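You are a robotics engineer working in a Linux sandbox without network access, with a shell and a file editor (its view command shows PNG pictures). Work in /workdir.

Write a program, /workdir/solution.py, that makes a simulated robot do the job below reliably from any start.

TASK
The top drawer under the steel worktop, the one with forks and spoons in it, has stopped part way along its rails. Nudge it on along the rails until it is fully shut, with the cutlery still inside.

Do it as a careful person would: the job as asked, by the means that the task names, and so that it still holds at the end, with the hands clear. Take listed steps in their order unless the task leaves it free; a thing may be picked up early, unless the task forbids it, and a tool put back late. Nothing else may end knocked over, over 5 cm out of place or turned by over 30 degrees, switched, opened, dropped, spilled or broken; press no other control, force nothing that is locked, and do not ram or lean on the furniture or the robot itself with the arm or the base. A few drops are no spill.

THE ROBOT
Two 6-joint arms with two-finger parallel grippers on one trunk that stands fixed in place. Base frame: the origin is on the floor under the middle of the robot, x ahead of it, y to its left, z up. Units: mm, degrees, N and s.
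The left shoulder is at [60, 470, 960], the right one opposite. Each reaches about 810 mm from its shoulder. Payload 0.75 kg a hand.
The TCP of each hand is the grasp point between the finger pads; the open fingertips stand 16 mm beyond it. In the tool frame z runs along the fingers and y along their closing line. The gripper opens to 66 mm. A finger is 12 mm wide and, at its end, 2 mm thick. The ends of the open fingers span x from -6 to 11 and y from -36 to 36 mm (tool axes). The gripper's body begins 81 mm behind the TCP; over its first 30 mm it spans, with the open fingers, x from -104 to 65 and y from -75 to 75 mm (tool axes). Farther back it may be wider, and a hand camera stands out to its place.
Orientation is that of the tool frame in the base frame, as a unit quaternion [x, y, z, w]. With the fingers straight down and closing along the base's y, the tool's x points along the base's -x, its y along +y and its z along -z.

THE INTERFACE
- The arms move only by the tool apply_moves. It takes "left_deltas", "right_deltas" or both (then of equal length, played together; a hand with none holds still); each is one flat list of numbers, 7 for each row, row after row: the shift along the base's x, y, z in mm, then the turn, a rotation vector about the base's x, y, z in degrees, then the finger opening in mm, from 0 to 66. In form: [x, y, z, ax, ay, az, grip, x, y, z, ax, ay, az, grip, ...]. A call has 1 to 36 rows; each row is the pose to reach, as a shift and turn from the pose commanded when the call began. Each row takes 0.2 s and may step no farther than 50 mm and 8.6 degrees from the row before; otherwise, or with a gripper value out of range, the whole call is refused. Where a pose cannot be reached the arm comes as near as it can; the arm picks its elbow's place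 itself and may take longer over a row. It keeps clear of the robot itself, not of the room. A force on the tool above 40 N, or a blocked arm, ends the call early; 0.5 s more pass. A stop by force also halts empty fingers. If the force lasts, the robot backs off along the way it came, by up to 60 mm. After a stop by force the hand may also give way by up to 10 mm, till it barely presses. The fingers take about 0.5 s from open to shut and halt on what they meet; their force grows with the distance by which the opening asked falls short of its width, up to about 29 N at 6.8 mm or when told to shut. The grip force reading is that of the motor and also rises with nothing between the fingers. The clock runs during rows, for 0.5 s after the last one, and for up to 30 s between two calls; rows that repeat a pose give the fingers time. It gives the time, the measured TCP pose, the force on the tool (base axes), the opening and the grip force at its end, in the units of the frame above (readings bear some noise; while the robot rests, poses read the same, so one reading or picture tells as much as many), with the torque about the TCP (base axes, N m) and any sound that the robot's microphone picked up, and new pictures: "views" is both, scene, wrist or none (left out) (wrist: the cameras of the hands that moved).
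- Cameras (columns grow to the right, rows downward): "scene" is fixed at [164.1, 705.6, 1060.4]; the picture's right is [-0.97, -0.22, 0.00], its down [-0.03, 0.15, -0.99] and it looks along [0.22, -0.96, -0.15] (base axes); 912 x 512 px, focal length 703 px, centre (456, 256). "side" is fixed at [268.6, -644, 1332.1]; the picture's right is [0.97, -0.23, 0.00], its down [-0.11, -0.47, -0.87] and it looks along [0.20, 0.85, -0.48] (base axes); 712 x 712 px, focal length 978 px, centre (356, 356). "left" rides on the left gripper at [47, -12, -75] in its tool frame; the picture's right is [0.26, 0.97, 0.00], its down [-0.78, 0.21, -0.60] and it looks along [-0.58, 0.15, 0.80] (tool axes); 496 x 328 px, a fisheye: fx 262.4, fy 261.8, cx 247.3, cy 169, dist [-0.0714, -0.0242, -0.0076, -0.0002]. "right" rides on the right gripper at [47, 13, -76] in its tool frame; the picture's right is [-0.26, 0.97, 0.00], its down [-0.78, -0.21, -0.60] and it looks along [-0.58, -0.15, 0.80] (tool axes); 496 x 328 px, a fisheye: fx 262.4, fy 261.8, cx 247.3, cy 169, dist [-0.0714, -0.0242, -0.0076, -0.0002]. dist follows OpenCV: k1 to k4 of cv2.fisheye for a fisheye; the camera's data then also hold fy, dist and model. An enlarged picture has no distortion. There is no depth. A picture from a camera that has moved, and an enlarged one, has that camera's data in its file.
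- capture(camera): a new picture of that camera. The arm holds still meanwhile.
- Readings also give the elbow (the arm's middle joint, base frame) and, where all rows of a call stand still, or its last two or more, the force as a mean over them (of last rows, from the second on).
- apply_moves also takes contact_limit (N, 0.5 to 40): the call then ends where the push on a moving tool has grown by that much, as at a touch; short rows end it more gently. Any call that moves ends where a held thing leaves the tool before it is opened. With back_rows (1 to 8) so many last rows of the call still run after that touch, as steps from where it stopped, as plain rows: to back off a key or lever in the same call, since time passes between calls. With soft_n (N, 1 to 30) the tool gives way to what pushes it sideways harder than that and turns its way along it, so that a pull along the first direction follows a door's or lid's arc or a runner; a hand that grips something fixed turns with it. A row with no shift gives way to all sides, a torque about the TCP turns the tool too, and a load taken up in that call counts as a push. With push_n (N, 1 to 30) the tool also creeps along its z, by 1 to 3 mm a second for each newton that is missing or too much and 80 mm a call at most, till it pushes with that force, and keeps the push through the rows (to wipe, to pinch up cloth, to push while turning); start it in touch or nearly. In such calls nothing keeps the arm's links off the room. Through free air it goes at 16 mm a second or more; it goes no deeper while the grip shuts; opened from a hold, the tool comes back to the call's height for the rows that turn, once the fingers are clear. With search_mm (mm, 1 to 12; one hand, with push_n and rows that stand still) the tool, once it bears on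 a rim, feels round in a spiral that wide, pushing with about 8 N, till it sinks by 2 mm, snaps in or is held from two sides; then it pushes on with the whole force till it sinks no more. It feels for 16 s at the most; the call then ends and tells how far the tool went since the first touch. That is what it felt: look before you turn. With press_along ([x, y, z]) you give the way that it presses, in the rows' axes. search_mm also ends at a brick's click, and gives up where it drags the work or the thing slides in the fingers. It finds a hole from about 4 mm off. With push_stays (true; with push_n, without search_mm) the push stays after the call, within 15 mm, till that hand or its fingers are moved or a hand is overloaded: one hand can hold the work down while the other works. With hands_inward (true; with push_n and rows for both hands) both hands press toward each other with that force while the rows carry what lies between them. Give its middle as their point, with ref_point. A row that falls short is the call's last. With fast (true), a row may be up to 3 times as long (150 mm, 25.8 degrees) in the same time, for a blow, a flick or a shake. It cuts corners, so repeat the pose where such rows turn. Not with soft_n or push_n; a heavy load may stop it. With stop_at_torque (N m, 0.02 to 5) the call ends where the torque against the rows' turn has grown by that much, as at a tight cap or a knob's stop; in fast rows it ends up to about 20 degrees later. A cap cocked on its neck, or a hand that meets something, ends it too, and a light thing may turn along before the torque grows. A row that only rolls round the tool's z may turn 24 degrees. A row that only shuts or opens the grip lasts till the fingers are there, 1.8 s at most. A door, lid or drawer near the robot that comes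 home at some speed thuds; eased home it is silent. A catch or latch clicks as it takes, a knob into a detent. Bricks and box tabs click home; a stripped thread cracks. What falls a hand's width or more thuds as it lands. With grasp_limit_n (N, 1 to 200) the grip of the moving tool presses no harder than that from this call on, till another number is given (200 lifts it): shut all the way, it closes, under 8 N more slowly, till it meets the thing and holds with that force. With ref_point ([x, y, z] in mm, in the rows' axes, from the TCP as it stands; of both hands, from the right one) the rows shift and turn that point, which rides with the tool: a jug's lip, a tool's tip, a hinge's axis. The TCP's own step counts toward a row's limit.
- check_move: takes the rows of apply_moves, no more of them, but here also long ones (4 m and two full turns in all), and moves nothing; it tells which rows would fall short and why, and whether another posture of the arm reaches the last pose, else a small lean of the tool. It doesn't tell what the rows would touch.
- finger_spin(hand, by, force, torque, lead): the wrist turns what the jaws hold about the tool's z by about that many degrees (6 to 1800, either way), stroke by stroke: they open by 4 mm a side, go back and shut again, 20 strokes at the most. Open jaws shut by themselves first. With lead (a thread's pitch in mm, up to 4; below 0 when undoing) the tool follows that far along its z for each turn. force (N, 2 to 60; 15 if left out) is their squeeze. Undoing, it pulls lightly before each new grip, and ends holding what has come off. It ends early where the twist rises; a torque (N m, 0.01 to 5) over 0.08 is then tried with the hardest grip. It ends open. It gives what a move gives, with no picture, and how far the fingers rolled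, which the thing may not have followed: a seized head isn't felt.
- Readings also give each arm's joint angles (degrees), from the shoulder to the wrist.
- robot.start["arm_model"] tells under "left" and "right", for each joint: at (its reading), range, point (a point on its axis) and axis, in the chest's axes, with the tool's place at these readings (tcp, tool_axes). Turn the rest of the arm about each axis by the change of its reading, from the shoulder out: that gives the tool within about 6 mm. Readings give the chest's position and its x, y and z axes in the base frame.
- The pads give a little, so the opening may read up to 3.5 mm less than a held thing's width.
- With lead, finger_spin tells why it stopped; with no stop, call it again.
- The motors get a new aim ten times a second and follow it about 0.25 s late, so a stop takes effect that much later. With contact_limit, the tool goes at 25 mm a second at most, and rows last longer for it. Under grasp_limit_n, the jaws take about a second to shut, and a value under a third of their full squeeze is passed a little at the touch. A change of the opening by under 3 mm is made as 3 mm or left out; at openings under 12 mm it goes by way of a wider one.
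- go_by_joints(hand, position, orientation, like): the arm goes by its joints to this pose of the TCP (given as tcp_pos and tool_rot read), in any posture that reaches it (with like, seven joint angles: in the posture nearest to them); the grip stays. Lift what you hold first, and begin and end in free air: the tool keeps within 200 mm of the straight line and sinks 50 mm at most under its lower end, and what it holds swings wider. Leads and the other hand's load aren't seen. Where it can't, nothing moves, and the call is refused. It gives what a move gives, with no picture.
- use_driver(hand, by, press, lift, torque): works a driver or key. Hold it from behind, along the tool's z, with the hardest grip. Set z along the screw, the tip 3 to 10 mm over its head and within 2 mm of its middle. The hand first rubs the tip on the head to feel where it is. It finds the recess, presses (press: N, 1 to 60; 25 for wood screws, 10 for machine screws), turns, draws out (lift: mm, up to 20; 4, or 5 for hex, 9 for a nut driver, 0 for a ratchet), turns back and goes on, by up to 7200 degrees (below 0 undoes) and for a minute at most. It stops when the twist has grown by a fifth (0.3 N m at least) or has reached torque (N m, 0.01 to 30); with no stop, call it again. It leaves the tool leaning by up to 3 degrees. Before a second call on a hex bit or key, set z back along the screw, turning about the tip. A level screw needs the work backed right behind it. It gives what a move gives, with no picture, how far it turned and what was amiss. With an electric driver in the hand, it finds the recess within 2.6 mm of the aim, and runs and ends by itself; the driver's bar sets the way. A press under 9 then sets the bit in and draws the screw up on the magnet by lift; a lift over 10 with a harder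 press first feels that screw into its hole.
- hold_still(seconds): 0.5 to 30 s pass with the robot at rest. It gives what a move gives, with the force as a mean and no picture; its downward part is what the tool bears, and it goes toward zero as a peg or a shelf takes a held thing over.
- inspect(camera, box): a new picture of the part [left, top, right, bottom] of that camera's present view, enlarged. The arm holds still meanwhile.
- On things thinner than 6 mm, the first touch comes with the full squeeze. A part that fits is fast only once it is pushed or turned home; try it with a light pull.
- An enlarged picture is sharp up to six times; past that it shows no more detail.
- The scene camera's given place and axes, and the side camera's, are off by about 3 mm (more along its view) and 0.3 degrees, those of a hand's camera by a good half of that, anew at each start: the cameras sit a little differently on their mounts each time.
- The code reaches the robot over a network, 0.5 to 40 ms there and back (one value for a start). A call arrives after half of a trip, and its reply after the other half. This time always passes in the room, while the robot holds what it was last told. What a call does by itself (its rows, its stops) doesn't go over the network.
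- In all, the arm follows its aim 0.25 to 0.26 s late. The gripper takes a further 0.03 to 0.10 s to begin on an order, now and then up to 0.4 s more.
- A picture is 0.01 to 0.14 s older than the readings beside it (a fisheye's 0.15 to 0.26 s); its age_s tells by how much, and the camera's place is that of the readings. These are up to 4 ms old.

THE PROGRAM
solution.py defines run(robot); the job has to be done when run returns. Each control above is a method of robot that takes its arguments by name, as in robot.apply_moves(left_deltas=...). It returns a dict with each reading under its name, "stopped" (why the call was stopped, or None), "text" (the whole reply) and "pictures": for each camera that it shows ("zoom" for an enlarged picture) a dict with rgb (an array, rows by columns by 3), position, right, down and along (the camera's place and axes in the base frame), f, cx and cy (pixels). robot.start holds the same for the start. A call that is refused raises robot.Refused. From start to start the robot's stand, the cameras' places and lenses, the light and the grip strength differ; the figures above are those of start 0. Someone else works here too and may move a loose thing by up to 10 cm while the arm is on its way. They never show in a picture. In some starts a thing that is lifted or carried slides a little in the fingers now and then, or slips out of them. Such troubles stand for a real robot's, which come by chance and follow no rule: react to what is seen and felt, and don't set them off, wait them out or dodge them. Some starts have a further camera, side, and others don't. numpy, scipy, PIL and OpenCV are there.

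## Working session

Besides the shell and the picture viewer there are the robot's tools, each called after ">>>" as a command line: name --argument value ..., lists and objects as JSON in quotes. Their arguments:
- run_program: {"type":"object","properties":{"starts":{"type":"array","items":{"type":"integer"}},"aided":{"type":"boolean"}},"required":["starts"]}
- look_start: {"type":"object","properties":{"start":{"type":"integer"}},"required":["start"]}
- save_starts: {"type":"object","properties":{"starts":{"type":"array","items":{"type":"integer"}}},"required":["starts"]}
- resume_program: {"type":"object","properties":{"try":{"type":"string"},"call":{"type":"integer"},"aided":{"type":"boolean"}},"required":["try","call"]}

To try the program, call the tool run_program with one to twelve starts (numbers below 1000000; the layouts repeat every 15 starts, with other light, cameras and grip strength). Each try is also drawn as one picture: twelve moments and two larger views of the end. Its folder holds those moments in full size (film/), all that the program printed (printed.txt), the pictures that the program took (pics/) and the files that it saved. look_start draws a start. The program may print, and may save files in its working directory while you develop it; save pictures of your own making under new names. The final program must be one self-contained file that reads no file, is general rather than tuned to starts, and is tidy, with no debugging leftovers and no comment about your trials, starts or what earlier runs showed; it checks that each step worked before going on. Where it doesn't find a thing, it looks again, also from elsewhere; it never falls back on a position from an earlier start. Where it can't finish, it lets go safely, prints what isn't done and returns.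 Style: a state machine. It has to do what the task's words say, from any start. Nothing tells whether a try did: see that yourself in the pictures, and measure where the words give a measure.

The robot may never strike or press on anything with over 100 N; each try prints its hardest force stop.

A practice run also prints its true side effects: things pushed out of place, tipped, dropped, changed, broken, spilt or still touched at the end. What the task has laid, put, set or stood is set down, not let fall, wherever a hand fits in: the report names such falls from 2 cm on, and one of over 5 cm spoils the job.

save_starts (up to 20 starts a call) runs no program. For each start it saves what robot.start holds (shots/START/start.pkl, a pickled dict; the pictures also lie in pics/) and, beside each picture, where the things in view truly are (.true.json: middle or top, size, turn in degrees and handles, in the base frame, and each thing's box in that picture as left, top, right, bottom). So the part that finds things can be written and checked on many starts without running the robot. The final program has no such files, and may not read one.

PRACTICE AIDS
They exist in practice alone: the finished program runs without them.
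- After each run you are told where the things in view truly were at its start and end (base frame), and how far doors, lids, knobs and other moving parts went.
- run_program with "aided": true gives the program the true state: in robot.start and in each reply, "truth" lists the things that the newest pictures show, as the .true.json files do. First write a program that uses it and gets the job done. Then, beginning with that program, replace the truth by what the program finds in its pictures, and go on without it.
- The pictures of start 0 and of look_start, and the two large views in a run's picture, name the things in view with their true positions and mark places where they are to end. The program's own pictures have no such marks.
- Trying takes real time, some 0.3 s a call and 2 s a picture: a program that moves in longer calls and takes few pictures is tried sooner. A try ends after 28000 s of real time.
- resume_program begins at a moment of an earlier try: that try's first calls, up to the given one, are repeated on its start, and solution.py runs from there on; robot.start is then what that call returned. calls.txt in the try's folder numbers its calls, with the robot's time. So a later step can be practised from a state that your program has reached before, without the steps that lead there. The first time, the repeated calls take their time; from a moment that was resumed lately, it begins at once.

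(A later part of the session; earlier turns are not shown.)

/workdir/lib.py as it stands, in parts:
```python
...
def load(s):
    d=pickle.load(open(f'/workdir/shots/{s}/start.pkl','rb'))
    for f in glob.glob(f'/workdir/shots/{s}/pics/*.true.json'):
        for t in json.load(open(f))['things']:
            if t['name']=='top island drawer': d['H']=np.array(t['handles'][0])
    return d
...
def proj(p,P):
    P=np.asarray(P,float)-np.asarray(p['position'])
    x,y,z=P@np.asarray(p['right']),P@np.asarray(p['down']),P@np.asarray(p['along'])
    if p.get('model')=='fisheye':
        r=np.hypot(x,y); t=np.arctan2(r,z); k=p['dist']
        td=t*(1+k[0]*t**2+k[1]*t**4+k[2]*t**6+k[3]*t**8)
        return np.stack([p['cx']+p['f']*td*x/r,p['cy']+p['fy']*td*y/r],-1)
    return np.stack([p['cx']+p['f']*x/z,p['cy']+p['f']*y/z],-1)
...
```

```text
truly, at the start (base frame, mm): top island drawer middle [540.0, 37.0, 775.0], slid to 200.0 (shut 0.0, open 475.0); right burner knob middle [585.0, -175.0, 926.0], turned to 0.0 degrees (shut 0.0, open 180.0); fork middle [480.0, 187.0, 767.0], turned -2.0 degrees; fork middle [484.0, 147.0, 767.0], turned -1.0 degrees; fork middle [488.0, 107.0, 767.0], turned 0.0 degrees; fork middle [492.0, 67.0, 767.0], turned 1.0 degrees; serving plate middle [660.0, 335.0, 922.0], turned -90.0 degrees; spoon middle [485.0, -103.0, 765.0], turned -1.0 degrees; peppered tuna plate middle [665.0, 35.0, 922.0], turned -70.0 degrees; spoon middle [485.0, -48.0, 765.0], turned 0.0 degrees; tuna steak middle [671.0, 35.0, 928.0]; spoon middle [485.0, 7.0, 765.0], turned 1.0 degrees; left burner knob middle [705.0, -175.0, 926.0], turned to 0.0 degrees (shut 0.0, open 180.0); burner grate middle [643.0, -387.0, 920.0], turned -89.0 degrees; drip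 bowl middle [643.0, -387.0, 893.0], turned -90.0 degrees; oven mode dial middle [530.0, -349.0, 726.0], turned to 0.0 degrees (shut 0.0, open 270.0)
truly, at the end (base frame, mm): top island drawer middle [740.0, 37.0, 775.0], slid to -0.0 (shut 0.0, open 475.0); right burner knob middle [585.0, -175.0, 926.0], turned to 0.0 degrees (shut 0.0, open 180.0); serving plate middle [660.0, 335.0, 922.0], turned -90.0 degrees; peppered tuna plate middle [665.0, 35.0, 922.0], turned -70.0 degrees; tuna steak middle [671.0, 35.0, 928.0]; left burner knob middle [705.0, -175.0, 926.0], turned to 0.0 degrees (shut 0.0, open 180.0); oven mode dial middle [530.0, -349.0, 726.0], turned to 0.0 degrees (shut 0.0, open 270.0); burner grate middle [643.0, -387.0, 920.0], turned -89.0 degrees; fork middle [689.0, 186.0, 767.0], turned -2.0 degrees; drip bowl middle [643.0, -387.0, 893.0], turned -90.0 degrees; fork middle [692.0, 147.0, 767.0], turned -1.0 degrees
truly, parts that move: top island drawer slides from 0 (shut) to 475 (open) mm: 200 at the start, 0 to 200 on the way, -0 at the end; right burner knob turns from 0 (shut) to 180 (open) degrees: 0 at the start, 0 to 0 on the way, 0 at the end; left burner knob turns from 0 (shut) to 180 (open) degrees: 0 at the start, 0 to 0 on the way, 0 at the end; oven mode dial turns from 0 (shut) to 270 (open) degrees: 0 at the start, 0 to 0 on the way, 0 at the end; second island drawer slides from 0 (shut) to 475 (open) mm: 0 at the start, 0 to 0 on the way, 0 at the end; pilot igniter button slides from 0 (shut) to 5 (open) mm: -0 at the start, -0 to -0 on the way, -0 at the end
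-10.5, -10.9, 8.6] None 0.0 [('left_mean force', [-0.07, -0.26, 0.06]), ('right_mean force', [-10.87, -11.58, 7.43]), ('heard', 'click')]
push243 t 55.7 cmd [ 522.5 -113.   801.8] err [-3.8 -3.3  0.7] tip [ 239.2 -153.1  795.7] F [-10.6, -11.5, 7.2] None 0.0 [('left_mean force', [-0.21, -0.19, -0.06]), ('right_mean force', [-11.05, -11.52, 7.29])]
push246 t 57.1 cmd [ 525.5 -113.   801.8] err [-4.8 -4.2  1.1] tip [ 241.2 -154.   796.1] F [-10.5, -10.7, 7.4] None 0.0 [('left_mean force', [0.22, -0.08, -0.17]), ('right_mean force', [-10.82, -10.72, 7.06])]
push249 t 58.4 cmd [ 528.5 -113.   801.8] err [-4.9 -4.1  0.8] tip [ 244.1 -154.   795.8] F [-10.7, -11.5, 7.9] None 0.0 [('left_mean force', [0.01, -0.08, -0.08]), ('right_mean force', [-11.11, -11.18, 7.55])]
push252 t 59.8 cmd [ 531.5 -113.   801.8] err [-5.3 -3.9  1.4] tip [ 246.7 -153.7  796.4] F [-11.0, -11.6, 6.9] None 0.0 [('left_mean force', [0.12, -0.13, 0.06]), ('right_mean force', [-11.18, -11.66, 7.63])]
push255 t 61.1 cmd [ 534.5 -113.   801.8] err [-4.8 -4.2  0.1] tip [ 250.2 -154.1  795.1] F [-13.3, -11.8, 6.6] None 0.0 [('left_mean force', [-0.11, 0.27, -0.22]), ('right_mean force', [-12.3, -11.83, 7.58])]
push258 t 62.5 cmd [ 537.5 -113.   801.8] err [-7.6 -3.4 -0.4] tip [ 250.4 -153.2  794.6] F [-21.2, -16.2, 10.7] None -0.0 [('left_mean force', [0.2, -0.06, 0.0]), ('right_mean force', [-21.24, -17.15, 10.54])]
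push261 t 63.8 cmd [ 540.5 -113.   801.8] err [-11.4  -0.5  -1.7] tip [ 249.5 -150.3  793.2] F [-2.0, -3.1, 0.0] stopped in row 4 (right hand): the force on the tool passed its limit at 40 N (the readings are from after the stop); the commanded pose is now the measured one -0.0 [('left_mean force', [0.31, -0.15, -0.39]), ('right_mean force', [-29.39, -21.26, 14.21]), ('stops so far', '1, the hardest at 40 N'), ('stopped in row 4 (right hand)', 'the force on the tool passed its limit at 40 N (the readings are from after the stop); the commanded pose is now the measured one')]
back t 65.5 cmd [ 429.5 -113.   806.8] err [ 0.9 -4.  -7.4] tip [ 150.9 -154.1  792.6] F [8.6, 12.1, -12.0] None -0.0 [('left_mean force', [0.05, 0.41, -0.14]), ('right_mean force', [7.78, 11.76, -11.99]), ('stops so far', '1, the hardest at 40 N')]
back2 t 68.1 cmd [ 324.8 -113.   963.1] err [ 0.9 -2.  -7.6] tip [  40.9 -152.5  942.4] F [0.8, -1.8, -8.9] None -0.0 [('left_mean force', [-0.21, -0.03, -0.03]), ('right_mean force', [0.36, -1.92, -9.18]), ('stops so far', '1, the hardest at 40 N')]
shot end -0.0

start 13: the program ran to its end; ended at 68 s after 42 calls; force stops 1, the hardest at 40 N; side effects: none; picture: runs/004_start13/film.png
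truly, at the start (base frame, mm): top island drawer middle [540.0, 37.0, 775.0], slid to 200.0 (shut 0.0, open 475.0); fork middle [480.0, 187.0, 767.0], turned -2.0 degrees; fork middle [484.0, 147.0, 767.0], turned -1.0 degrees; fork middle [488.0, 107.0, 767.0], turned 0.0 degrees; fork middle [492.0, 67.0, 767.0], turned 1.0 degrees; serving plate middle [660.0, 335.0, 922.0], turned -90.0 degrees; right burner knob middle [585.0, -175.0, 926.0], turned to 0.0 degrees (shut 0.0, open 180.0); spoon middle [485.0, 7.0, 765.0], turned 1.0 degrees; peppered tuna plate middle [665.0, 35.0, 922.0], turned -70.0 degrees; tuna steak middle [671.0, 35.0, 928.0]; spoon middle [485.0, -103.0, 765.0], turned -1.0 degrees; spoon middle [485.0, -48.0, 765.0], turned 0.0 degrees
truly, at the end (base frame, mm): top island drawer middle [740.0, 37.0, 775.0], slid to -0.0 (shut 0.0, open 475.0); right burner knob middle [585.0, -175.0, 926.0], turned to 0.0 degrees (shut 0.0, open 180.0); serving plate middle [660.0, 335.0, 922.0], turned -90.0 degrees; peppered tuna plate middle [665.0, 35.0, 922.0], turned -70.0 degrees; tuna steak middle [671.0, 35.0, 928.0]; left burner knob middle [705.0, -175.0, 926.0], turned to 0.0 degrees (shut 0.0, open 180.0); oven mode dial middle [530.0, -349.0, 726.0], turned to 0.0 degrees (shut 0.0, open 270.0); fork middle [688.0, 187.0, 767.0], turned -2.0 degrees; burner grate middle [643.0, -387.0, 920.0], turned -89.0 degrees; fork middle [692.0, 147.0, 767.0], turned -1.0 degrees; drip bowl middle [643.0, -387.0, 893.0], turned -90.0 degrees; spoon middle [692.0, -103.0, 765.0], turned -1.0 degrees; fork middle [696.0, 107.0, 767.0], turned 0.0 degrees; spoon middle [692.0, -48.0, 765.0], turned 0.0 degrees
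truly, parts that move: top island drawer slides from 0 (shut) to 475 (open) mm: 200 at the start, 0 to 200 on the way, -0 at the end; right burner knob turns from 0 (shut) to 180 (open) degrees: 0 at the start, 0 to 0 on the way, 0 at the end; oven mode dial turns from 0 (shut) to 270 (open) degrees: 0 at the start, 0 to 0 on the way, 0 at the end; left burner knob turns from 0 (shut) to 180 (open) degrees: 0 at the start, 0 to 0 on the way, 0 at the end; second island drawer slides from 0 (shut) to 475 (open) mm: 0 at the start, 0 to 0 on the way, 0 at the end; pilot igniter button slides from 0 (shut) to 5 (open) mm: -0 at the start, -0 to -0 on the way, -0 at the end
5] tip [ 235.8 -153.9  796.5] F [-8.8, -8.8, 6.5] None 0.0 [('left_mean force', [0.21, 0.16, 0.16]), ('right_mean force', [-8.69, -8.89, 6.8]), ('heard', 'click')]
push243 t 55.5 cmd [ 522.5 -113.   801.8] err [-3.9 -5.   2.2] tip [ 239.1 -154.8  797.2] F [-9.4, -9.3, 7.9] None 0.0 [('left_mean force', [0.2, -0.36, 0.06]), ('right_mean force', [-9.57, -9.41, 7.12])]
push246 t 56.8 cmd [ 525.5 -113.   801.8] err [-3.7 -5.   1.9] tip [ 242.3 -154.8  796.9] F [-8.1, -9.3, 6.8] None 0.0 [('left_mean force', [0.21, 0.1, -0.06]), ('right_mean force', [-9.54, -8.97, 6.51])]
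push249 t 58.1 cmd [ 528.5 -113.   801.8] err [-4.1 -3.3  2.9] tip [ 244.9 -153.1  798. ] F [-9.8, -9.7, 6.5] None 0.0 [('left_mean force', [0.15, 0.62, 0.13]), ('right_mean force', [-9.25, -9.63, 6.97])]
push252 t 59.5 cmd [ 531.5 -113.   801.8] err [-5.  -3.9  2.3] tip [ 247.  -153.7  797.4] F [-8.3, -8.2, 7.5] None 0.0 [('left_mean force', [-0.09, 0.11, 0.08]), ('right_mean force', [-8.92, -9.14, 6.63])]
push255 t 60.8 cmd [ 534.5 -113.   801.8] err [-5.4 -3.5  1.6] tip [ 249.6 -153.3  796.6] F [-13.9, -11.8, 8.2] None -0.0 [('left_mean force', [-0.11, -0.08, 0.0]), ('right_mean force', [-13.51, -12.21, 7.96])]
push258 t 62.1 cmd [ 537.5 -113.   801.8] err [-8.2 -2.6  1.1] tip [ 249.8 -152.4  796.1] F [-25.4, -17.7, 12.3] None -0.0 [('left_mean force', [-0.2, 0.08, 0.11]), ('right_mean force', [-24.77, -18.67, 12.43])]
push261 t 63.3 cmd [ 540.5 -113.   801.8] err [-11.7  -0.1   1. ] tip [ 249.2 -149.9  795.9] F [0.6, 1.7, -0.6] stopped in row 4 (right hand): the force on the tool passed its limit at 40 N (the readings are from after the stop); the commanded pose is now the measured one -0.0 [('left_mean force', [-0.53, 0.01, -0.42]), ('right_mean force', [-30.88, -21.64, 14.45]), ('stops so far', '1, the hardest at 40 N'), ('stopped in row 4 (right hand)', 'the force on the tool passed its limit at 40 N (the readings are from after the stop); the commanded pose is now the measured one')]
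back t 65.1 cmd [ 429.5 -113.   806.8] err [ 1.3 -4.8 -8.3] tip [ 151.3 -155.   791.6] F [6.6, 10.3, -11.6] None -0.0 [('left_mean force', [-0.01, -0.43, 0.14]), ('right_mean force', [6.84, 9.89, -11.51]), ('stops so far', '1, the hardest at 40 N')]
back2 t 67.6 cmd [ 324.8 -113.   963.1] err [ 3.2 -1.2 -8.7] tip [  43.2 -151.7  941.3] F [1.2, 1.7, -9.0] None -0.0 [('left_mean force', [0.14, -0.15, 0.04]), ('right_mean force', [1.62, 0.55, -8.52]), ('stops so far', '1, the hardest at 40 N')]
shot end -0.0

start 14: the program ran to its end; ended at 64 s after 39 calls; force stops 1, the hardest at 40 N; side effects: none; picture: runs/004_start14/film.png
truly, at the start (base frame, mm): top island drawer middle [540.0, 37.0, 775.0], slid to 200.0 (shut 0.0, open 475.0); serving plate middle [660.0, 335.0, 922.0], turned -90.0 degrees; fork middle [480.0, 187.0, 767.0], turned -2.0 degrees; fork middle [484.0, 147.0, 767.0], turned -1.0 degrees; right burner knob middle [585.0, -175.0, 926.0], turned to 0.0 degrees (shut 0.0, open 180.0); fork middle [488.0, 107.0, 767.0], turned 0.0 degrees; fork middle [492.0, 67.0, 767.0], turned 1.0 degrees; peppered tuna plate middle [665.0, 35.0, 922.0], turned -70.0 degrees; spoon middle [485.0, -103.0, 765.0], turned -1.0 degrees; tuna steak middle [671.0, 35.0, 928.0]; spoon middle [485.0, -48.0, 765.0], turned 0.0 degrees; spoon middle [485.0, 7.0, 765.0], turned 1.0 degrees
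truly, at the end (base frame, mm): top island drawer middle [740.0, 37.0, 775.0], slid to -0.0 (shut 0.0, open 475.0); right burner knob middle [585.0, -175.0, 926.0], turned to 0.0 degrees (shut 0.0, open 180.0); serving plate middle [660.0, 335.0, 922.0], turned -90.0 degrees; peppered tuna plate middle [665.0, 35.0, 922.0], turned -70.0 degrees; tuna steak middle [671.0, 35.0, 928.0]
truly, parts that move: top island drawer slides from 0 (shut) to 475 (open) mm: 200 at the start, 0 to 200 on the way, -0 at the end; right burner knob turns from 0 (shut) to 180 (open) degrees: 0 at the start, 0 to 0 on the way, 0 at the end; pan cupboard door turns from 0 (shut) to 108 (open) degrees: 0 at the start, 0 to 0 on the way, 0 at the end; third island drawer slides from 0 (shut) to 475 (open) mm: 0 at the start, 0 to 0 on the way, 0 at the end; second island drawer slides from 0 (shut) to 475 (open) mm: 0 at the start, 0 to 0 on the way, 0 at the end; left burner knob turns from 0 (shut) to 180 (open) degrees: 0 at the start, 0 to 0 on the way, 0 at the end
]
push231 t 50.6 cmd [510.5 187.  801.8] err [-5.6  2.6  0.9] tip [225.4 152.5 796. ] F [-10.1, 7.7, 7.1] None 14.5 [('left_mean force', [-10.42, 7.77, 6.89]), ('right_mean force', [-0.44, -0.4, -0.08])]
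push234 t 51.9 cmd [513.5 187.  801.8] err [-4.5  3.4  1.2] tip [229.5 153.3 796.3] F [-8.9, 7.3, 6.3] None 0.0 [('left_mean force', [-9.22, 7.28, 6.6]), ('right_mean force', [-0.08, -0.5, 0.07]), ('heard', 'click')]
push237 t 53.2 cmd [516.5 187.  801.8] err [-4.3  3.2  0.8] tip [232.7 153.1 795.9] F [-10.0, 8.1, 6.7] None 0.0 [('left_mean force', [-9.28, 7.74, 6.95]), ('right_mean force', [-0.32, -0.8, -0.31])]
push240 t 54.6 cmd [519.5 187.  801.8] err [-4.6  3.4  0.3] tip [235.4 153.3 795.4] F [-9.0, 7.0, 6.4] None 0.0 [('left_mean force', [-9.55, 7.23, 6.53]), ('right_mean force', [-0.53, -0.34, -0.01])]
push243 t 55.9 cmd [522.5 187.  801.8] err [-4.9  2.7  0.5] tip [238.1 152.6 795.6] F [-8.9, 5.9, 5.2] None 0.0 [('left_mean force', [-8.95, 6.71, 5.98]), ('right_mean force', [-0.17, -0.36, -0.15])]
push246 t 57.3 cmd [525.5 187.  801.8] err [-5.6  2.7  1. ] tip [240.4 152.6 796.1] F [-13.9, 9.3, 8.1] None -0.0 [('left_mean force', [-14.07, 9.32, 8.14]), ('right_mean force', [-0.03, -0.58, 0.17])]
push249 t 58.6 cmd [528.5 187.  801.8] err [-8.2  2.4  0.7] tip [240.8 152.3 795.7] F [-26.6, 15.8, 13.9] None -0.0 [('left_mean force', [-26.81, 15.72, 13.59]), ('right_mean force', [-0.37, -0.12, -0.07])]
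push252 t 59.9 cmd [531.5 187.  801.8] err [-12.4   0.4  -0.1] tip [239.6 150.2 794.8] F [-2.1, 1.9, 0.8] stopped in row 4 (left hand): the force on the tool passed its limit at 40 N (the readings are from after the stop); the commanded pose is now the measured one -0.0 [('left_mean force', [-32.59, 16.3, 15.46]), ('right_mean force', [-0.6, -0.1, 1.15]), ('stops so far', '1, the hardest at 40 N'), ('stopped in row 4 (left hand)', 'the force on the tool passed its limit at 40 N (the readings are from after the stop); the commanded pose is now the measured one')]
back t 61.6 cmd [429.5 187.  806.8] err [ 1.1  2.7 -4.9] tip [151.1 152.8 795.1] F [7.4, -8.4, -11.9] None -0.0 [('left_mean force', [6.88, -7.96, -11.05]), ('right_mean force', [-0.13, -0.54, 0.0]), ('stops so far', '1, the hardest at 40 N')]
back2 t 64.2 cmd [324.8 187.  963.1] err [ 2.5  2.1 -6.1] tip [ 42.5 152.4 943.9] F [0.3, -0.8, -9.3] None -0.0 [('left_mean force', [0.59, 1.06, -8.94]), ('right_mean force', [-0.25, -0.39, 0.01]), ('stops so far', '1, the hardest at 40 N')]
shot end -0.0

start 15: the program ran to its end; ended at 62 s after 38 calls; force stops 0; side effects: none; picture: runs/004_start15/film.png
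truly, at the start (base frame, mm): top island drawer middle [590.0, 37.0, 775.0], slid to 200.0 (shut 0.0, open 475.0); fork middle [530.0, 187.0, 767.0], turned -2.0 degrees; fork middle [534.0, 147.0, 767.0], turned -1.0 degrees; fork middle [538.0, 107.0, 767.0], turned 0.0 degrees; serving plate middle [710.0, 335.0, 922.0], turned -90.0 degrees; fork middle [542.0, 67.0, 767.0], turned 1.0 degrees; right burner knob middle [635.0, -175.0, 926.0], turned to 0.0 degrees (shut 0.0, open 180.0); spoon middle [535.0, 7.0, 765.0], turned 1.0 degrees; spoon middle [535.0, -103.0, 765.0], turned -1.0 degrees; peppered tuna plate middle [715.0, 35.0, 922.0], turned -70.0 degrees; tuna steak middle [721.0, 35.0, 928.0]; spoon middle [535.0, -48.0, 765.0], turned 0.0 degrees
truly, at the end (base frame, mm): top island drawer middle [790.0, 37.0, 775.0], slid to -0.0 (shut 0.0, open 475.0); right burner knob middle [635.0, -175.0, 926.0], turned to 0.0 degrees (shut 0.0, open 180.0); peppered tuna plate middle [715.0, 35.0, 922.0], turned -70.0 degrees; tuna steak middle [721.0, 35.0, 928.0]; oven mode dial middle [580.0, -349.0, 726.0], turned to 0.0 degrees (shut 0.0, open 270.0); left burner knob middle [755.0, -175.0, 926.0], turned to 0.0 degrees (shut 0.0, open 180.0); serving plate middle [710.0, 335.0, 922.0], turned -90.0 degrees; burner grate middle [693.0, -387.0, 920.0], turned -89.0 degrees; drip bowl middle [693.0, -387.0, 893.0], turned -90.0 degrees; spoon middle [745.0, -103.0, 765.0], turned -1.0 degrees
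truly, parts that move: top island drawer slides from 0 (shut) to 475 (open) mm: 200 at the start, 0 to 200 on the way, -0 at the end; right burner knob turns from 0 (shut) to 180 (open) degrees: 0 at the start, 0 to 0 on the way, 0 at the end; oven mode dial turns from 0 (shut) to 270 (open) degrees: 0 at the start, 0 to 0 on the way, 0 at the end; left burner knob turns from 0 (shut) to 180 (open) degrees: 0 at the start, 0 to 0 on the way, 0 at the end; second island drawer slides from 0 (shut) to 475 (open) mm: 0 at the start, 0 to 0 on the way, 0 at the end
.9  0.8] tip [ 216.5 -154.6  795.8] F [-11.8, -11.1, 7.6] None 17.9 [('left_mean force', [0.08, 0.3, -0.36]), ('right_mean force', [-10.9, -11.27, 7.39])]
push225 t 47.0 cmd [ 554.5 -113.   801.8] err [-5.  -3.9  1.1] tip [ 220.  -153.6  796.1] F [-10.9, -11.7, 6.5] None 17.9 [('left_mean force', [-0.1, 0.39, -0.01]), ('right_mean force', [-11.65, -10.73, 7.38])]
push228 t 48.3 cmd [ 557.5 -113.   801.8] err [-4.  -3.   0.1] tip [ 224.  -152.7  795.1] F [-11.1, -11.3, 7.7] None 0.0 [('left_mean force', [0.05, -0.01, 0.2]), ('right_mean force', [-11.41, -11.35, 7.82]), ('heard', 'click')]
push231 t 49.6 cmd [ 560.5 -113.   801.8] err [-3.8 -3.1  0.2] tip [ 227.2 -152.8  795.2] F [-12.4, -11.8, 6.9] None 0.0 [('left_mean force', [-0.26, 0.05, 0.15]), ('right_mean force', [-11.7, -11.74, 7.49])]
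push234 t 51.0 cmd [ 563.5 -113.   801.8] err [-5.7 -2.4 -0.2] tip [ 228.3 -152.1  794.8] F [-12.3, -11.3, 7.4] None 0.0 [('left_mean force', [-0.15, 0.04, 0.0]), ('right_mean force', [-11.37, -10.9, 7.37])]
push237 t 52.3 cmd [ 566.5 -113.   801.8] err [-4.7 -3.2 -0.9] tip [ 232.3 -153.   794.1] F [-10.1, -9.1, 7.1] None 0.0 [('left_mean force', [-0.14, -0.09, -0.05]), ('right_mean force', [-11.48, -10.45, 7.41])]
push240 t 53.6 cmd [ 569.5 -113.   801.8] err [-5.1 -1.9 -0.2] tip [ 234.9 -151.6  794.8] F [-11.5, -11.1, 7.1] None 0.0 [('left_mean force', [-0.14, 0.37, 0.37]), ('right_mean force', [-12.0, -11.19, 7.53])]
push243 t 54.9 cmd [ 572.5 -113.   801.8] err [-4.7 -3.   0.6] tip [ 238.3 -152.7  795.6] F [-12.0, -11.4, 7.1] None 0.0 [('left_mean force', [-0.08, -0.01, -0.13]), ('right_mean force', [-11.94, -11.2, 7.36])]
push246 t 56.3 cmd [ 575.5 -113.   801.8] err [-7.5 -2.6  0.3] tip [ 238.5 -152.3  795.3] F [-18.7, -15.0, 10.6] None -0.0 [('left_mean force', [-0.17, 0.27, 0.02]), ('right_mean force', [-19.42, -14.91, 9.86])]
push249 t 57.6 cmd [ 578.5 -113.   801.8] err [-10.1  -0.9  -0.5] tip [ 238.9 -150.7  794.5] F [-27.6, -19.9, 14.3] None -0.0 [('left_mean force', [-0.37, 0.12, -0.15]), ('right_mean force', [-28.44, -19.74, 13.92])]
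back t 59.3 cmd [ 479.5 -113.   806.8] err [ -5.3  -5.6 -15. ] tip [ 144.6 -155.6  784.8] F [9.1, 10.6, -11.4] None -0.0 [('left_mean force', [0.14, 0.1, 0.22]), ('right_mean force', [8.61, 11.02, -11.86])]
back2 t 61.8 cmd [ 374.8 -113.   963.1] err [ -4.5  -3.  -14.3] tip [  35.3 -153.3  935.6] F [1.7, -1.5, -8.7] None -0.0 [('left_mean force', [-0.24, 0.12, 0.03]), ('right_mean force', [0.62, -0.4, -8.94])]
shot end -0.0

start 456789: the program ran to its end; ended at 61 s after 37 calls; force stops 0; side effects: none; picture: runs/004_start456789/film.png
truly, at the start (base frame, mm): top island drawer middle [590.0, 37.0, 775.0], slid to 200.0 (shut 0.0, open 475.0); fork middle [530.0, 187.0, 767.0], turned -2.0 degrees; fork middle [534.0, 147.0, 767.0], turned -1.0 degrees; fork middle [538.0, 107.0, 767.0], turned 0.0 degrees; fork middle [542.0, 67.0, 767.0], turned 1.0 degrees; serving plate middle [710.0, 335.0, 922.0], turned -90.0 degrees; spoon middle [535.0, 7.0, 765.0], turned 1.0 degrees; right burner knob middle [635.0, -175.0, 926.0], turned to 0.0 degrees (shut 0.0, open 180.0); spoon middle [535.0, -103.0, 765.0], turned -1.0 degrees; peppered tuna plate middle [715.0, 35.0, 922.0], turned -70.0 degrees; spoon middle [535.0, -48.0, 765.0], turned 0.0 degrees; tuna steak middle [721.0, 35.0, 928.0]
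truly, at the end (base frame, mm): top island drawer middle [790.0, 37.0, 775.0], slid to -0.0 (shut 0.0, open 475.0); right burner knob middle [635.0, -175.0, 926.0], turned to 0.0 degrees (shut 0.0, open 180.0); peppered tuna plate middle [715.0, 35.0, 922.0], turned -70.0 degrees; oven mode dial middle [580.0, -349.0, 726.0], turned to 0.0 degrees (shut 0.0, open 270.0); tuna steak middle [721.0, 35.0, 928.0]; left burner knob middle [755.0, -175.0, 926.0], turned to 0.0 degrees (shut 0.0, open 180.0); serving plate middle [710.0, 335.0, 922.0], turned -90.0 degrees; burner grate middle [693.0, -387.0, 920.0], turned -89.0 degrees; drip bowl middle [693.0, -387.0, 893.0], turned -90.0 degrees; spoon middle [744.0, -103.0, 765.0], turned -1.0 degrees; spoon middle [744.0, -48.0, 765.0], turned 0.0 degrees
truly, parts that move: top island drawer slides from 0 (shut) to 475 (open) mm: 200 at the start, 0 to 200 on the way, -0 at the end; right burner knob turns from 0 (shut) to 180 (open) degrees: 0 at the start, 0 to 0 on the way, 0 at the end; oven mode dial turns from 0 (shut) to 270 (open) degrees: 0 at the start, 0 to 0 on the way, 0 at the end; left burner knob turns from 0 (shut) to 180 (open) degrees: 0 at the start, 0 to 0 on the way, 0 at the end; pilot igniter button slides from 0 (shut) to 5 (open) mm: -0 at the start, -0 to -0 on the way, -0 at the end; second island drawer slides from 0 (shut) to 475 (open) mm: 0 at the start, 0 to 0 on the way, 0 at the end
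  801.8] err [-5.  -3.2  0.9] tip [ 145.  -153.   795.9] F [-7.3, -10.6, 7.0] None 0.0 [('left_mean force', [-0.1, 0.07, -0.15]), ('right_mean force', [-7.32, -10.47, 7.47])]
in t 45.7 cmd [ 551.5 -113.   801.8] err [-3.5 -3.7  1.8] tip [ 218.5 -153.5  796.8] F [-12.0, -11.3, 7.3] None 0.0 [('left_mean force', [0.12, -0.08, 0.13]), ('right_mean force', [-11.77, -12.13, 7.29])]
push225 t 47.0 cmd [ 554.5 -113.   801.8] err [-3.5 -3.2  2. ] tip [ 221.5 -153.   797.1] F [-13.2, -11.5, 7.4] None 0.0 [('left_mean force', [0.34, -0.31, 0.23]), ('right_mean force', [-12.57, -12.03, 7.35])]
push228 t 48.4 cmd [ 557.5 -113.   801.8] err [-4.4 -2.5  2.1] tip [ 223.6 -152.3  797.1] F [-12.9, -11.8, 7.4] None 0.0 [('left_mean force', [-0.28, 0.34, 0.19]), ('right_mean force', [-12.29, -12.25, 7.27])]
push231 t 49.7 cmd [ 560.5 -113.   801.8] err [-4.6 -3.3  1.5] tip [ 226.4 -153.1  796.5] F [-13.1, -11.2, 7.8] None 0.0 [('left_mean force', [0.46, -0.02, -0.03]), ('right_mean force', [-12.51, -11.79, 7.61])]
push234 t 51.0 cmd [ 563.5 -113.   801.8] err [-5.  -3.2  1.3] tip [ 229.  -153.   796.3] F [-12.6, -11.7, 8.5] None 0.0 [('left_mean force', [0.09, 0.1, -0.01]), ('right_mean force', [-12.61, -11.81, 7.29])]
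push237 t 52.3 cmd [ 566.5 -113.   801.8] err [-5.8 -2.8  1.9] tip [ 231.2 -152.6  796.9] F [-11.4, -11.4, 6.1] None 0.0 [('left_mean force', [0.15, 0.14, -0.31]), ('right_mean force', [-12.64, -11.81, 7.74])]
push240 t 53.6 cmd [ 569.5 -113.   801.8] err [-5.8 -1.9  0.8] tip [ 234.2 -151.7  795.8] F [-14.2, -10.3, 7.8] None -0.0 [('left_mean force', [-0.17, 0.42, -0.15]), ('right_mean force', [-14.5, -12.14, 8.09])]
push243 t 54.9 cmd [ 572.5 -113.   801.8] err [-8.8 -1.   0.5] tip [ 234.2 -150.8  795.5] F [-24.2, -16.8, 12.2] None -0.0 [('left_mean force', [0.41, -0.07, -0.36]), ('right_mean force', [-23.84, -17.17, 11.32])]
push246 t 56.2 cmd [ 575.5 -113.   801.8] err [-11.4   0.3  -0.8] tip [ 234.5 -149.5  794.1] F [-29.8, -19.3, 13.2] None -0.0 [('left_mean force', [0.06, 0.12, -0.1]), ('right_mean force', [-30.2, -19.36, 13.48])]
back t 58.0 cmd [ 479.5 -113.   806.8] err [ -4.6  -7.5 -15.1] tip [ 145.3 -157.4  784.7] F [9.3, 11.8, -13.0] None -0.0 [('left_mean force', [0.21, 0.15, -0.3]), ('right_mean force', [9.78, 11.23, -12.52])]
back2 t 60.5 cmd [ 374.8 -113.   963.1] err [ -0.3  -3.4 -15.1] tip [  39.4 -153.7  934.7] F [0.3, -1.1, -10.3] None -0.0 [('left_mean force', [0.07, -0.1, -0.13]), ('right_mean force', [0.66, -0.98, -9.59])]
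shot end -0.0
```

```bash
cd /workdir; head -12 runs/004_start13/printed.txt | cut -c1-900 | sed "s/\[('left_mean.*//" ; for d in runs/004_*; do echo $d $(grep shot $d/printed.txt | tr '\n' ' ') $(grep -c "stopped in" $d/printed.txt); done
cat > vision.py <<'E'
from dataclasses import dataclass

import cv2
import numpy as np
from scipy.spatial.transform import Rotation

# ---------------------------------------------------------------------------
# The shape of the furniture (mm). Its frame has the origin in the middle of
# the drawer's face, x along the rails into the cabinet, y to the left, z up.
# ---------------------------------------------------------------------------
FACE_HEIGHT = 792.0                      # middle of the face over the floor
HALF_WIDTH, HALF_HEIGHT, BOARD = 223.0, 70.0, 18.0
PANEL_Y, PANEL_Z = 186.0, 32.0           # half size of the recessed panel
BAR_X, BAR_Y, BAR_RADIUS, POST_Y = -37.0, 100.0, 6.0, 80.0
BOX_OUTER_Y, BOX_INNER_Y, BOX_TOP = 194.0, 182.0, 45.0
OVERHANG, WORKTOP_LOW, WORKTOP_HIGH = 30.0, 73.0, 117.0
ROBOT_DECK = ((-400.0, -600.0, 790.0), (175.0, 600.0, 835.0))   # base frame

BINS = 18                                # edge directions told apart


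def segments():
    out = []
    w, h = HALF_WIDTH, HALF_HEIGHT
    def add(name, a, b, n, radius=0.0, fixed=False):
        out.append((name, a, b, n, radius, fixed))
    add('topf', (0, -w, h), (0, w, h), 16)
    add('topb', (BOARD, -w, h), (BOARD, w, h), 24)
    add('bot', (0, -w, -h), (0, w, -h), 16)
    add('pant', (0, -PANEL_Y, PANEL_Z), (0, PANEL_Y, PANEL_Z), 16)
    add('panb', (0, -PANEL_Y, -PANEL_Z), (0, PANEL_Y, -PANEL_Z), 8)
    for s in (-1, 1):
        add('endt', (0, s * w, h), (BOARD, s * w, h), 3)
        add('endf', (0, s * w, -h), (0, s * w, h), 10)
        add('endb', (BOARD, s * w, -h), (BOARD, s * w, h), 10)
        add('pans', (0, s * PANEL_Y, -PANEL_Z), (0, s * PANEL_Y, PANEL_Z), 5)
        add('bar', (BAR_X, -BAR_Y, 0), (BAR_X, BAR_Y, 0), 14, s * BAR_RADIUS)
        for r in (-5, 5):
            add('post', (BAR_X + 8, s * POST_Y, 0), (0, s * POST_Y, 0), 3, r)
        add('boxo', (BOARD, s * BOX_OUTER_Y, BOX_TOP), (170, s * BOX_OUTER_Y, BOX_TOP), 8)
        add('boxi', (BOARD, s * BOX_INNER_Y, BOX_TOP), (170, s * BOX_INNER_Y, BOX_TOP), 8)
    add('wlow', (-OVERHANG, -600, WORKTOP_LOW), (-OVERHANG, 600, WORKTOP_LOW), 50, fixed=True)
    add('whigh', (-OVERHANG, -600, WORKTOP_HIGH), (-OVERHANG, 600, WORKTOP_HIGH), 50, fixed=True)
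    return out
E
cat > ov.py <<'E'
from lib import *
import vision as V, sys
def draw(p,H,now,z=3):
    im=cv2.resize(p['rgb'],None,fx=z,fy=z,interpolation=cv2.INTER_CUBIC); pts=[]
    O=np.array([H[0]+37+200-now,H[1],792])
    for name,a,b,n,r,fx in V.segments():
        P=np.linspace(a,b,n*2)+O+[now*fx,0,0]
        if r:
            nn=np.cross(np.subtract(b,a),P-p['position']); P=P+r*nn/np.linalg.norm(nn,axis=1,keepdims=True)
        uv=proj(p,P)*z
        if not fx and 'box' not in name: pts+=list(uv)
        for u,v in uv: cv2.circle(im,(int(u),int(v)),1,(0,255,0),-1)
    c=np.mean(pts,0); x0=int(np.clip(c[0]-400,0,im.shape[1]-800)); y0=int(np.clip(c[1]-330,0,im.shape[0]-560))
    return im[y0:y0+560,x0:x0+800]
ims=[]
for s,i,c in [(4,0,'scene'),(4,4,'scene'),(13,0,'scene'),(13,4,'scene')]:
    H,log=pickle.load(open(f'runs/004_start{s}/log.pkl','rb'))
    ims.append(draw(log[i][2][c],H,log[i][1],2))
cv2.imwrite('v/a.png',np.vstack([np.hstack(ims[:2]),np.hstack(ims[2:])])[:,:,::-1])
E
python3 ov.py
```

```text
{'stopped': None, 'text': 'every row is in reach', 'every row is in reach': '', 'truth': [{'name': 'top island drawer', 'centre': [540.0, 37.0, 775.0], 'handles': [[294.0, 37.0, 792.0]], 'moves': 'slides', 'axis': [-1.0, 0.0, 0.0], 'now': 200.0, 'shut_open': [0.0, 475.0]}, {'name': 'fork', 'centre': [480.0, 187.0, 767.0], 'size': [195.0, 25.0, 22.0], 'yaw': -2.0, 'tilt': 0, 'foot_top_z': [756.0, 778.0], 'handles': [[453.0, 188.0, 763.0]]}, {'name': 'fork', 'centre': [484.0, 147.0, 767.0], 'size': [195.0, 25.0, 22.0], 'yaw': -1.0, 'tilt': 0, 'foot_top_z': [756.0, 778.0], 'handles': [[457.0, 147.0, 763.0]]}, {'name': 'fork', 'centre': [488.0, 107.0, 767.0], 'size': [195.0, 25.0, 22.0], 'yaw': 0.0, 'tilt': 0, 'foot_top_z': [756.0, 778.0], 'handles': [[461.0, 107.0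, 763.0]]}, {'name': 'fork', 'centre': [492.0, 67.0, 767.0], 'size': [195.0, 25.0, 22.0], 'yaw': 1.0, 'tilt': 0, 'foot_top_z': [7
above t 2.2 cmd [ 291.  -113.   973.9] err [-1.4 -1.3 -6.4] tip [   3.5 -151.6  953.6] F [5.8, 15.7, 0.2] None 200.0 
shot above 200.0
down t 9.9 cmd [ 291.  -113.   808.9] err [-0.9 -2.2  7.6] tip [   4.2 -152.   802.7] F [-0.9, 2.3, 6.6] None 200.0 
touch t 13.0 cmd [ 346.  -113.   808.9] err [-6.5 -4.4  3.9] tip [  53.5 -154.3  799. ] F [-10.3, -11.5, 4.9] None 187.9 
push t 17.8 cmd [ 439.5 -113.   801.8] err [-6.1 -2.6  2.6] tip [ 153.8 -152.3  797.5] F [-9.9, -10.1, 9.6] None 96.4 
push215 t 22.5 cmd [ 494.5 -113.   801.8] err [-5.9 -3.1  2. ] tip [ 209.1 -152.9  797. ] F [-11.1, -11.9, 7.9] None 40.7 
back t 24.0 cmd [ 429.5 -113.   806.8] err [ -2.   -8.4 -12.1] tip [ 147.9 -158.3  787.7] F [7.6, 9.3, -12.0] None 40.6 
back2 t 26.6 cmd [ 324.8 -113.   963.1] err [ -1.9  -4.  -11.8] tip [  38.  -154.3  938.1] F [1.6, 2.8, -7.7] None 40.6 
shot p215 40.6
in t 29.2 cmd [ 429.5 -113.   801.8] err [-2.4 -4.1  1.5] tip [ 147.6 -153.8  796.5] F [-6.2, -8.1, 7.9] None 40.6 
push227 t 35.3 cmd [ 506.5 -113.   801.8] err [-5.6 -2.8  2.1] tip [ 221.4 -152.6  797.1] F [-12.2, -10.9, 8.7] None 28.3 
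runs/004_start0 shot above 200.0 shot p215 29.4 shot p227 0.0 shot end -0.0 1
runs/004_start11 shot above 200.0 shot p215 42.8 shot p227 29.3 shot end -0.0 1
runs/004_start13 shot above 200.0 shot p215 40.6 shot p227 28.3 shot end -0.0 1
runs/004_start14 shot above 200.0 shot p215 32.0 shot p227 18.9 shot end -0.0 1
runs/004_start15 shot above 200.0 shot p215 30.2 shot p227 17.9 shot end -0.0 0
runs/004_start2 shot above 200.0 shot p215 29.5 shot p227 15.9 shot end -0.0 1
runs/004_start3 shot above 200.0 shot p215 34.5 shot p227 19.9 shot end -0.0 1
runs/004_start4 shot above 200.0 shot p215 29.9 shot p227 0.0 shot end -0.0 1
runs/004_start456789 shot above 200.0 shot p215 26.7 shot p227 0.0 shot end -0.0 0
runs/004_start6 shot above 200.0 shot p215 38.8 shot p227 26.1 shot end -0.0 1
runs/004_start7 shot above 200.0 shot p215 22.1 shot p227 0.0 shot end -0.0 1
runs/004_start9 shot above 200.0 shot p215 30.6 shot p227 17.2 shot end -0.0 0
```

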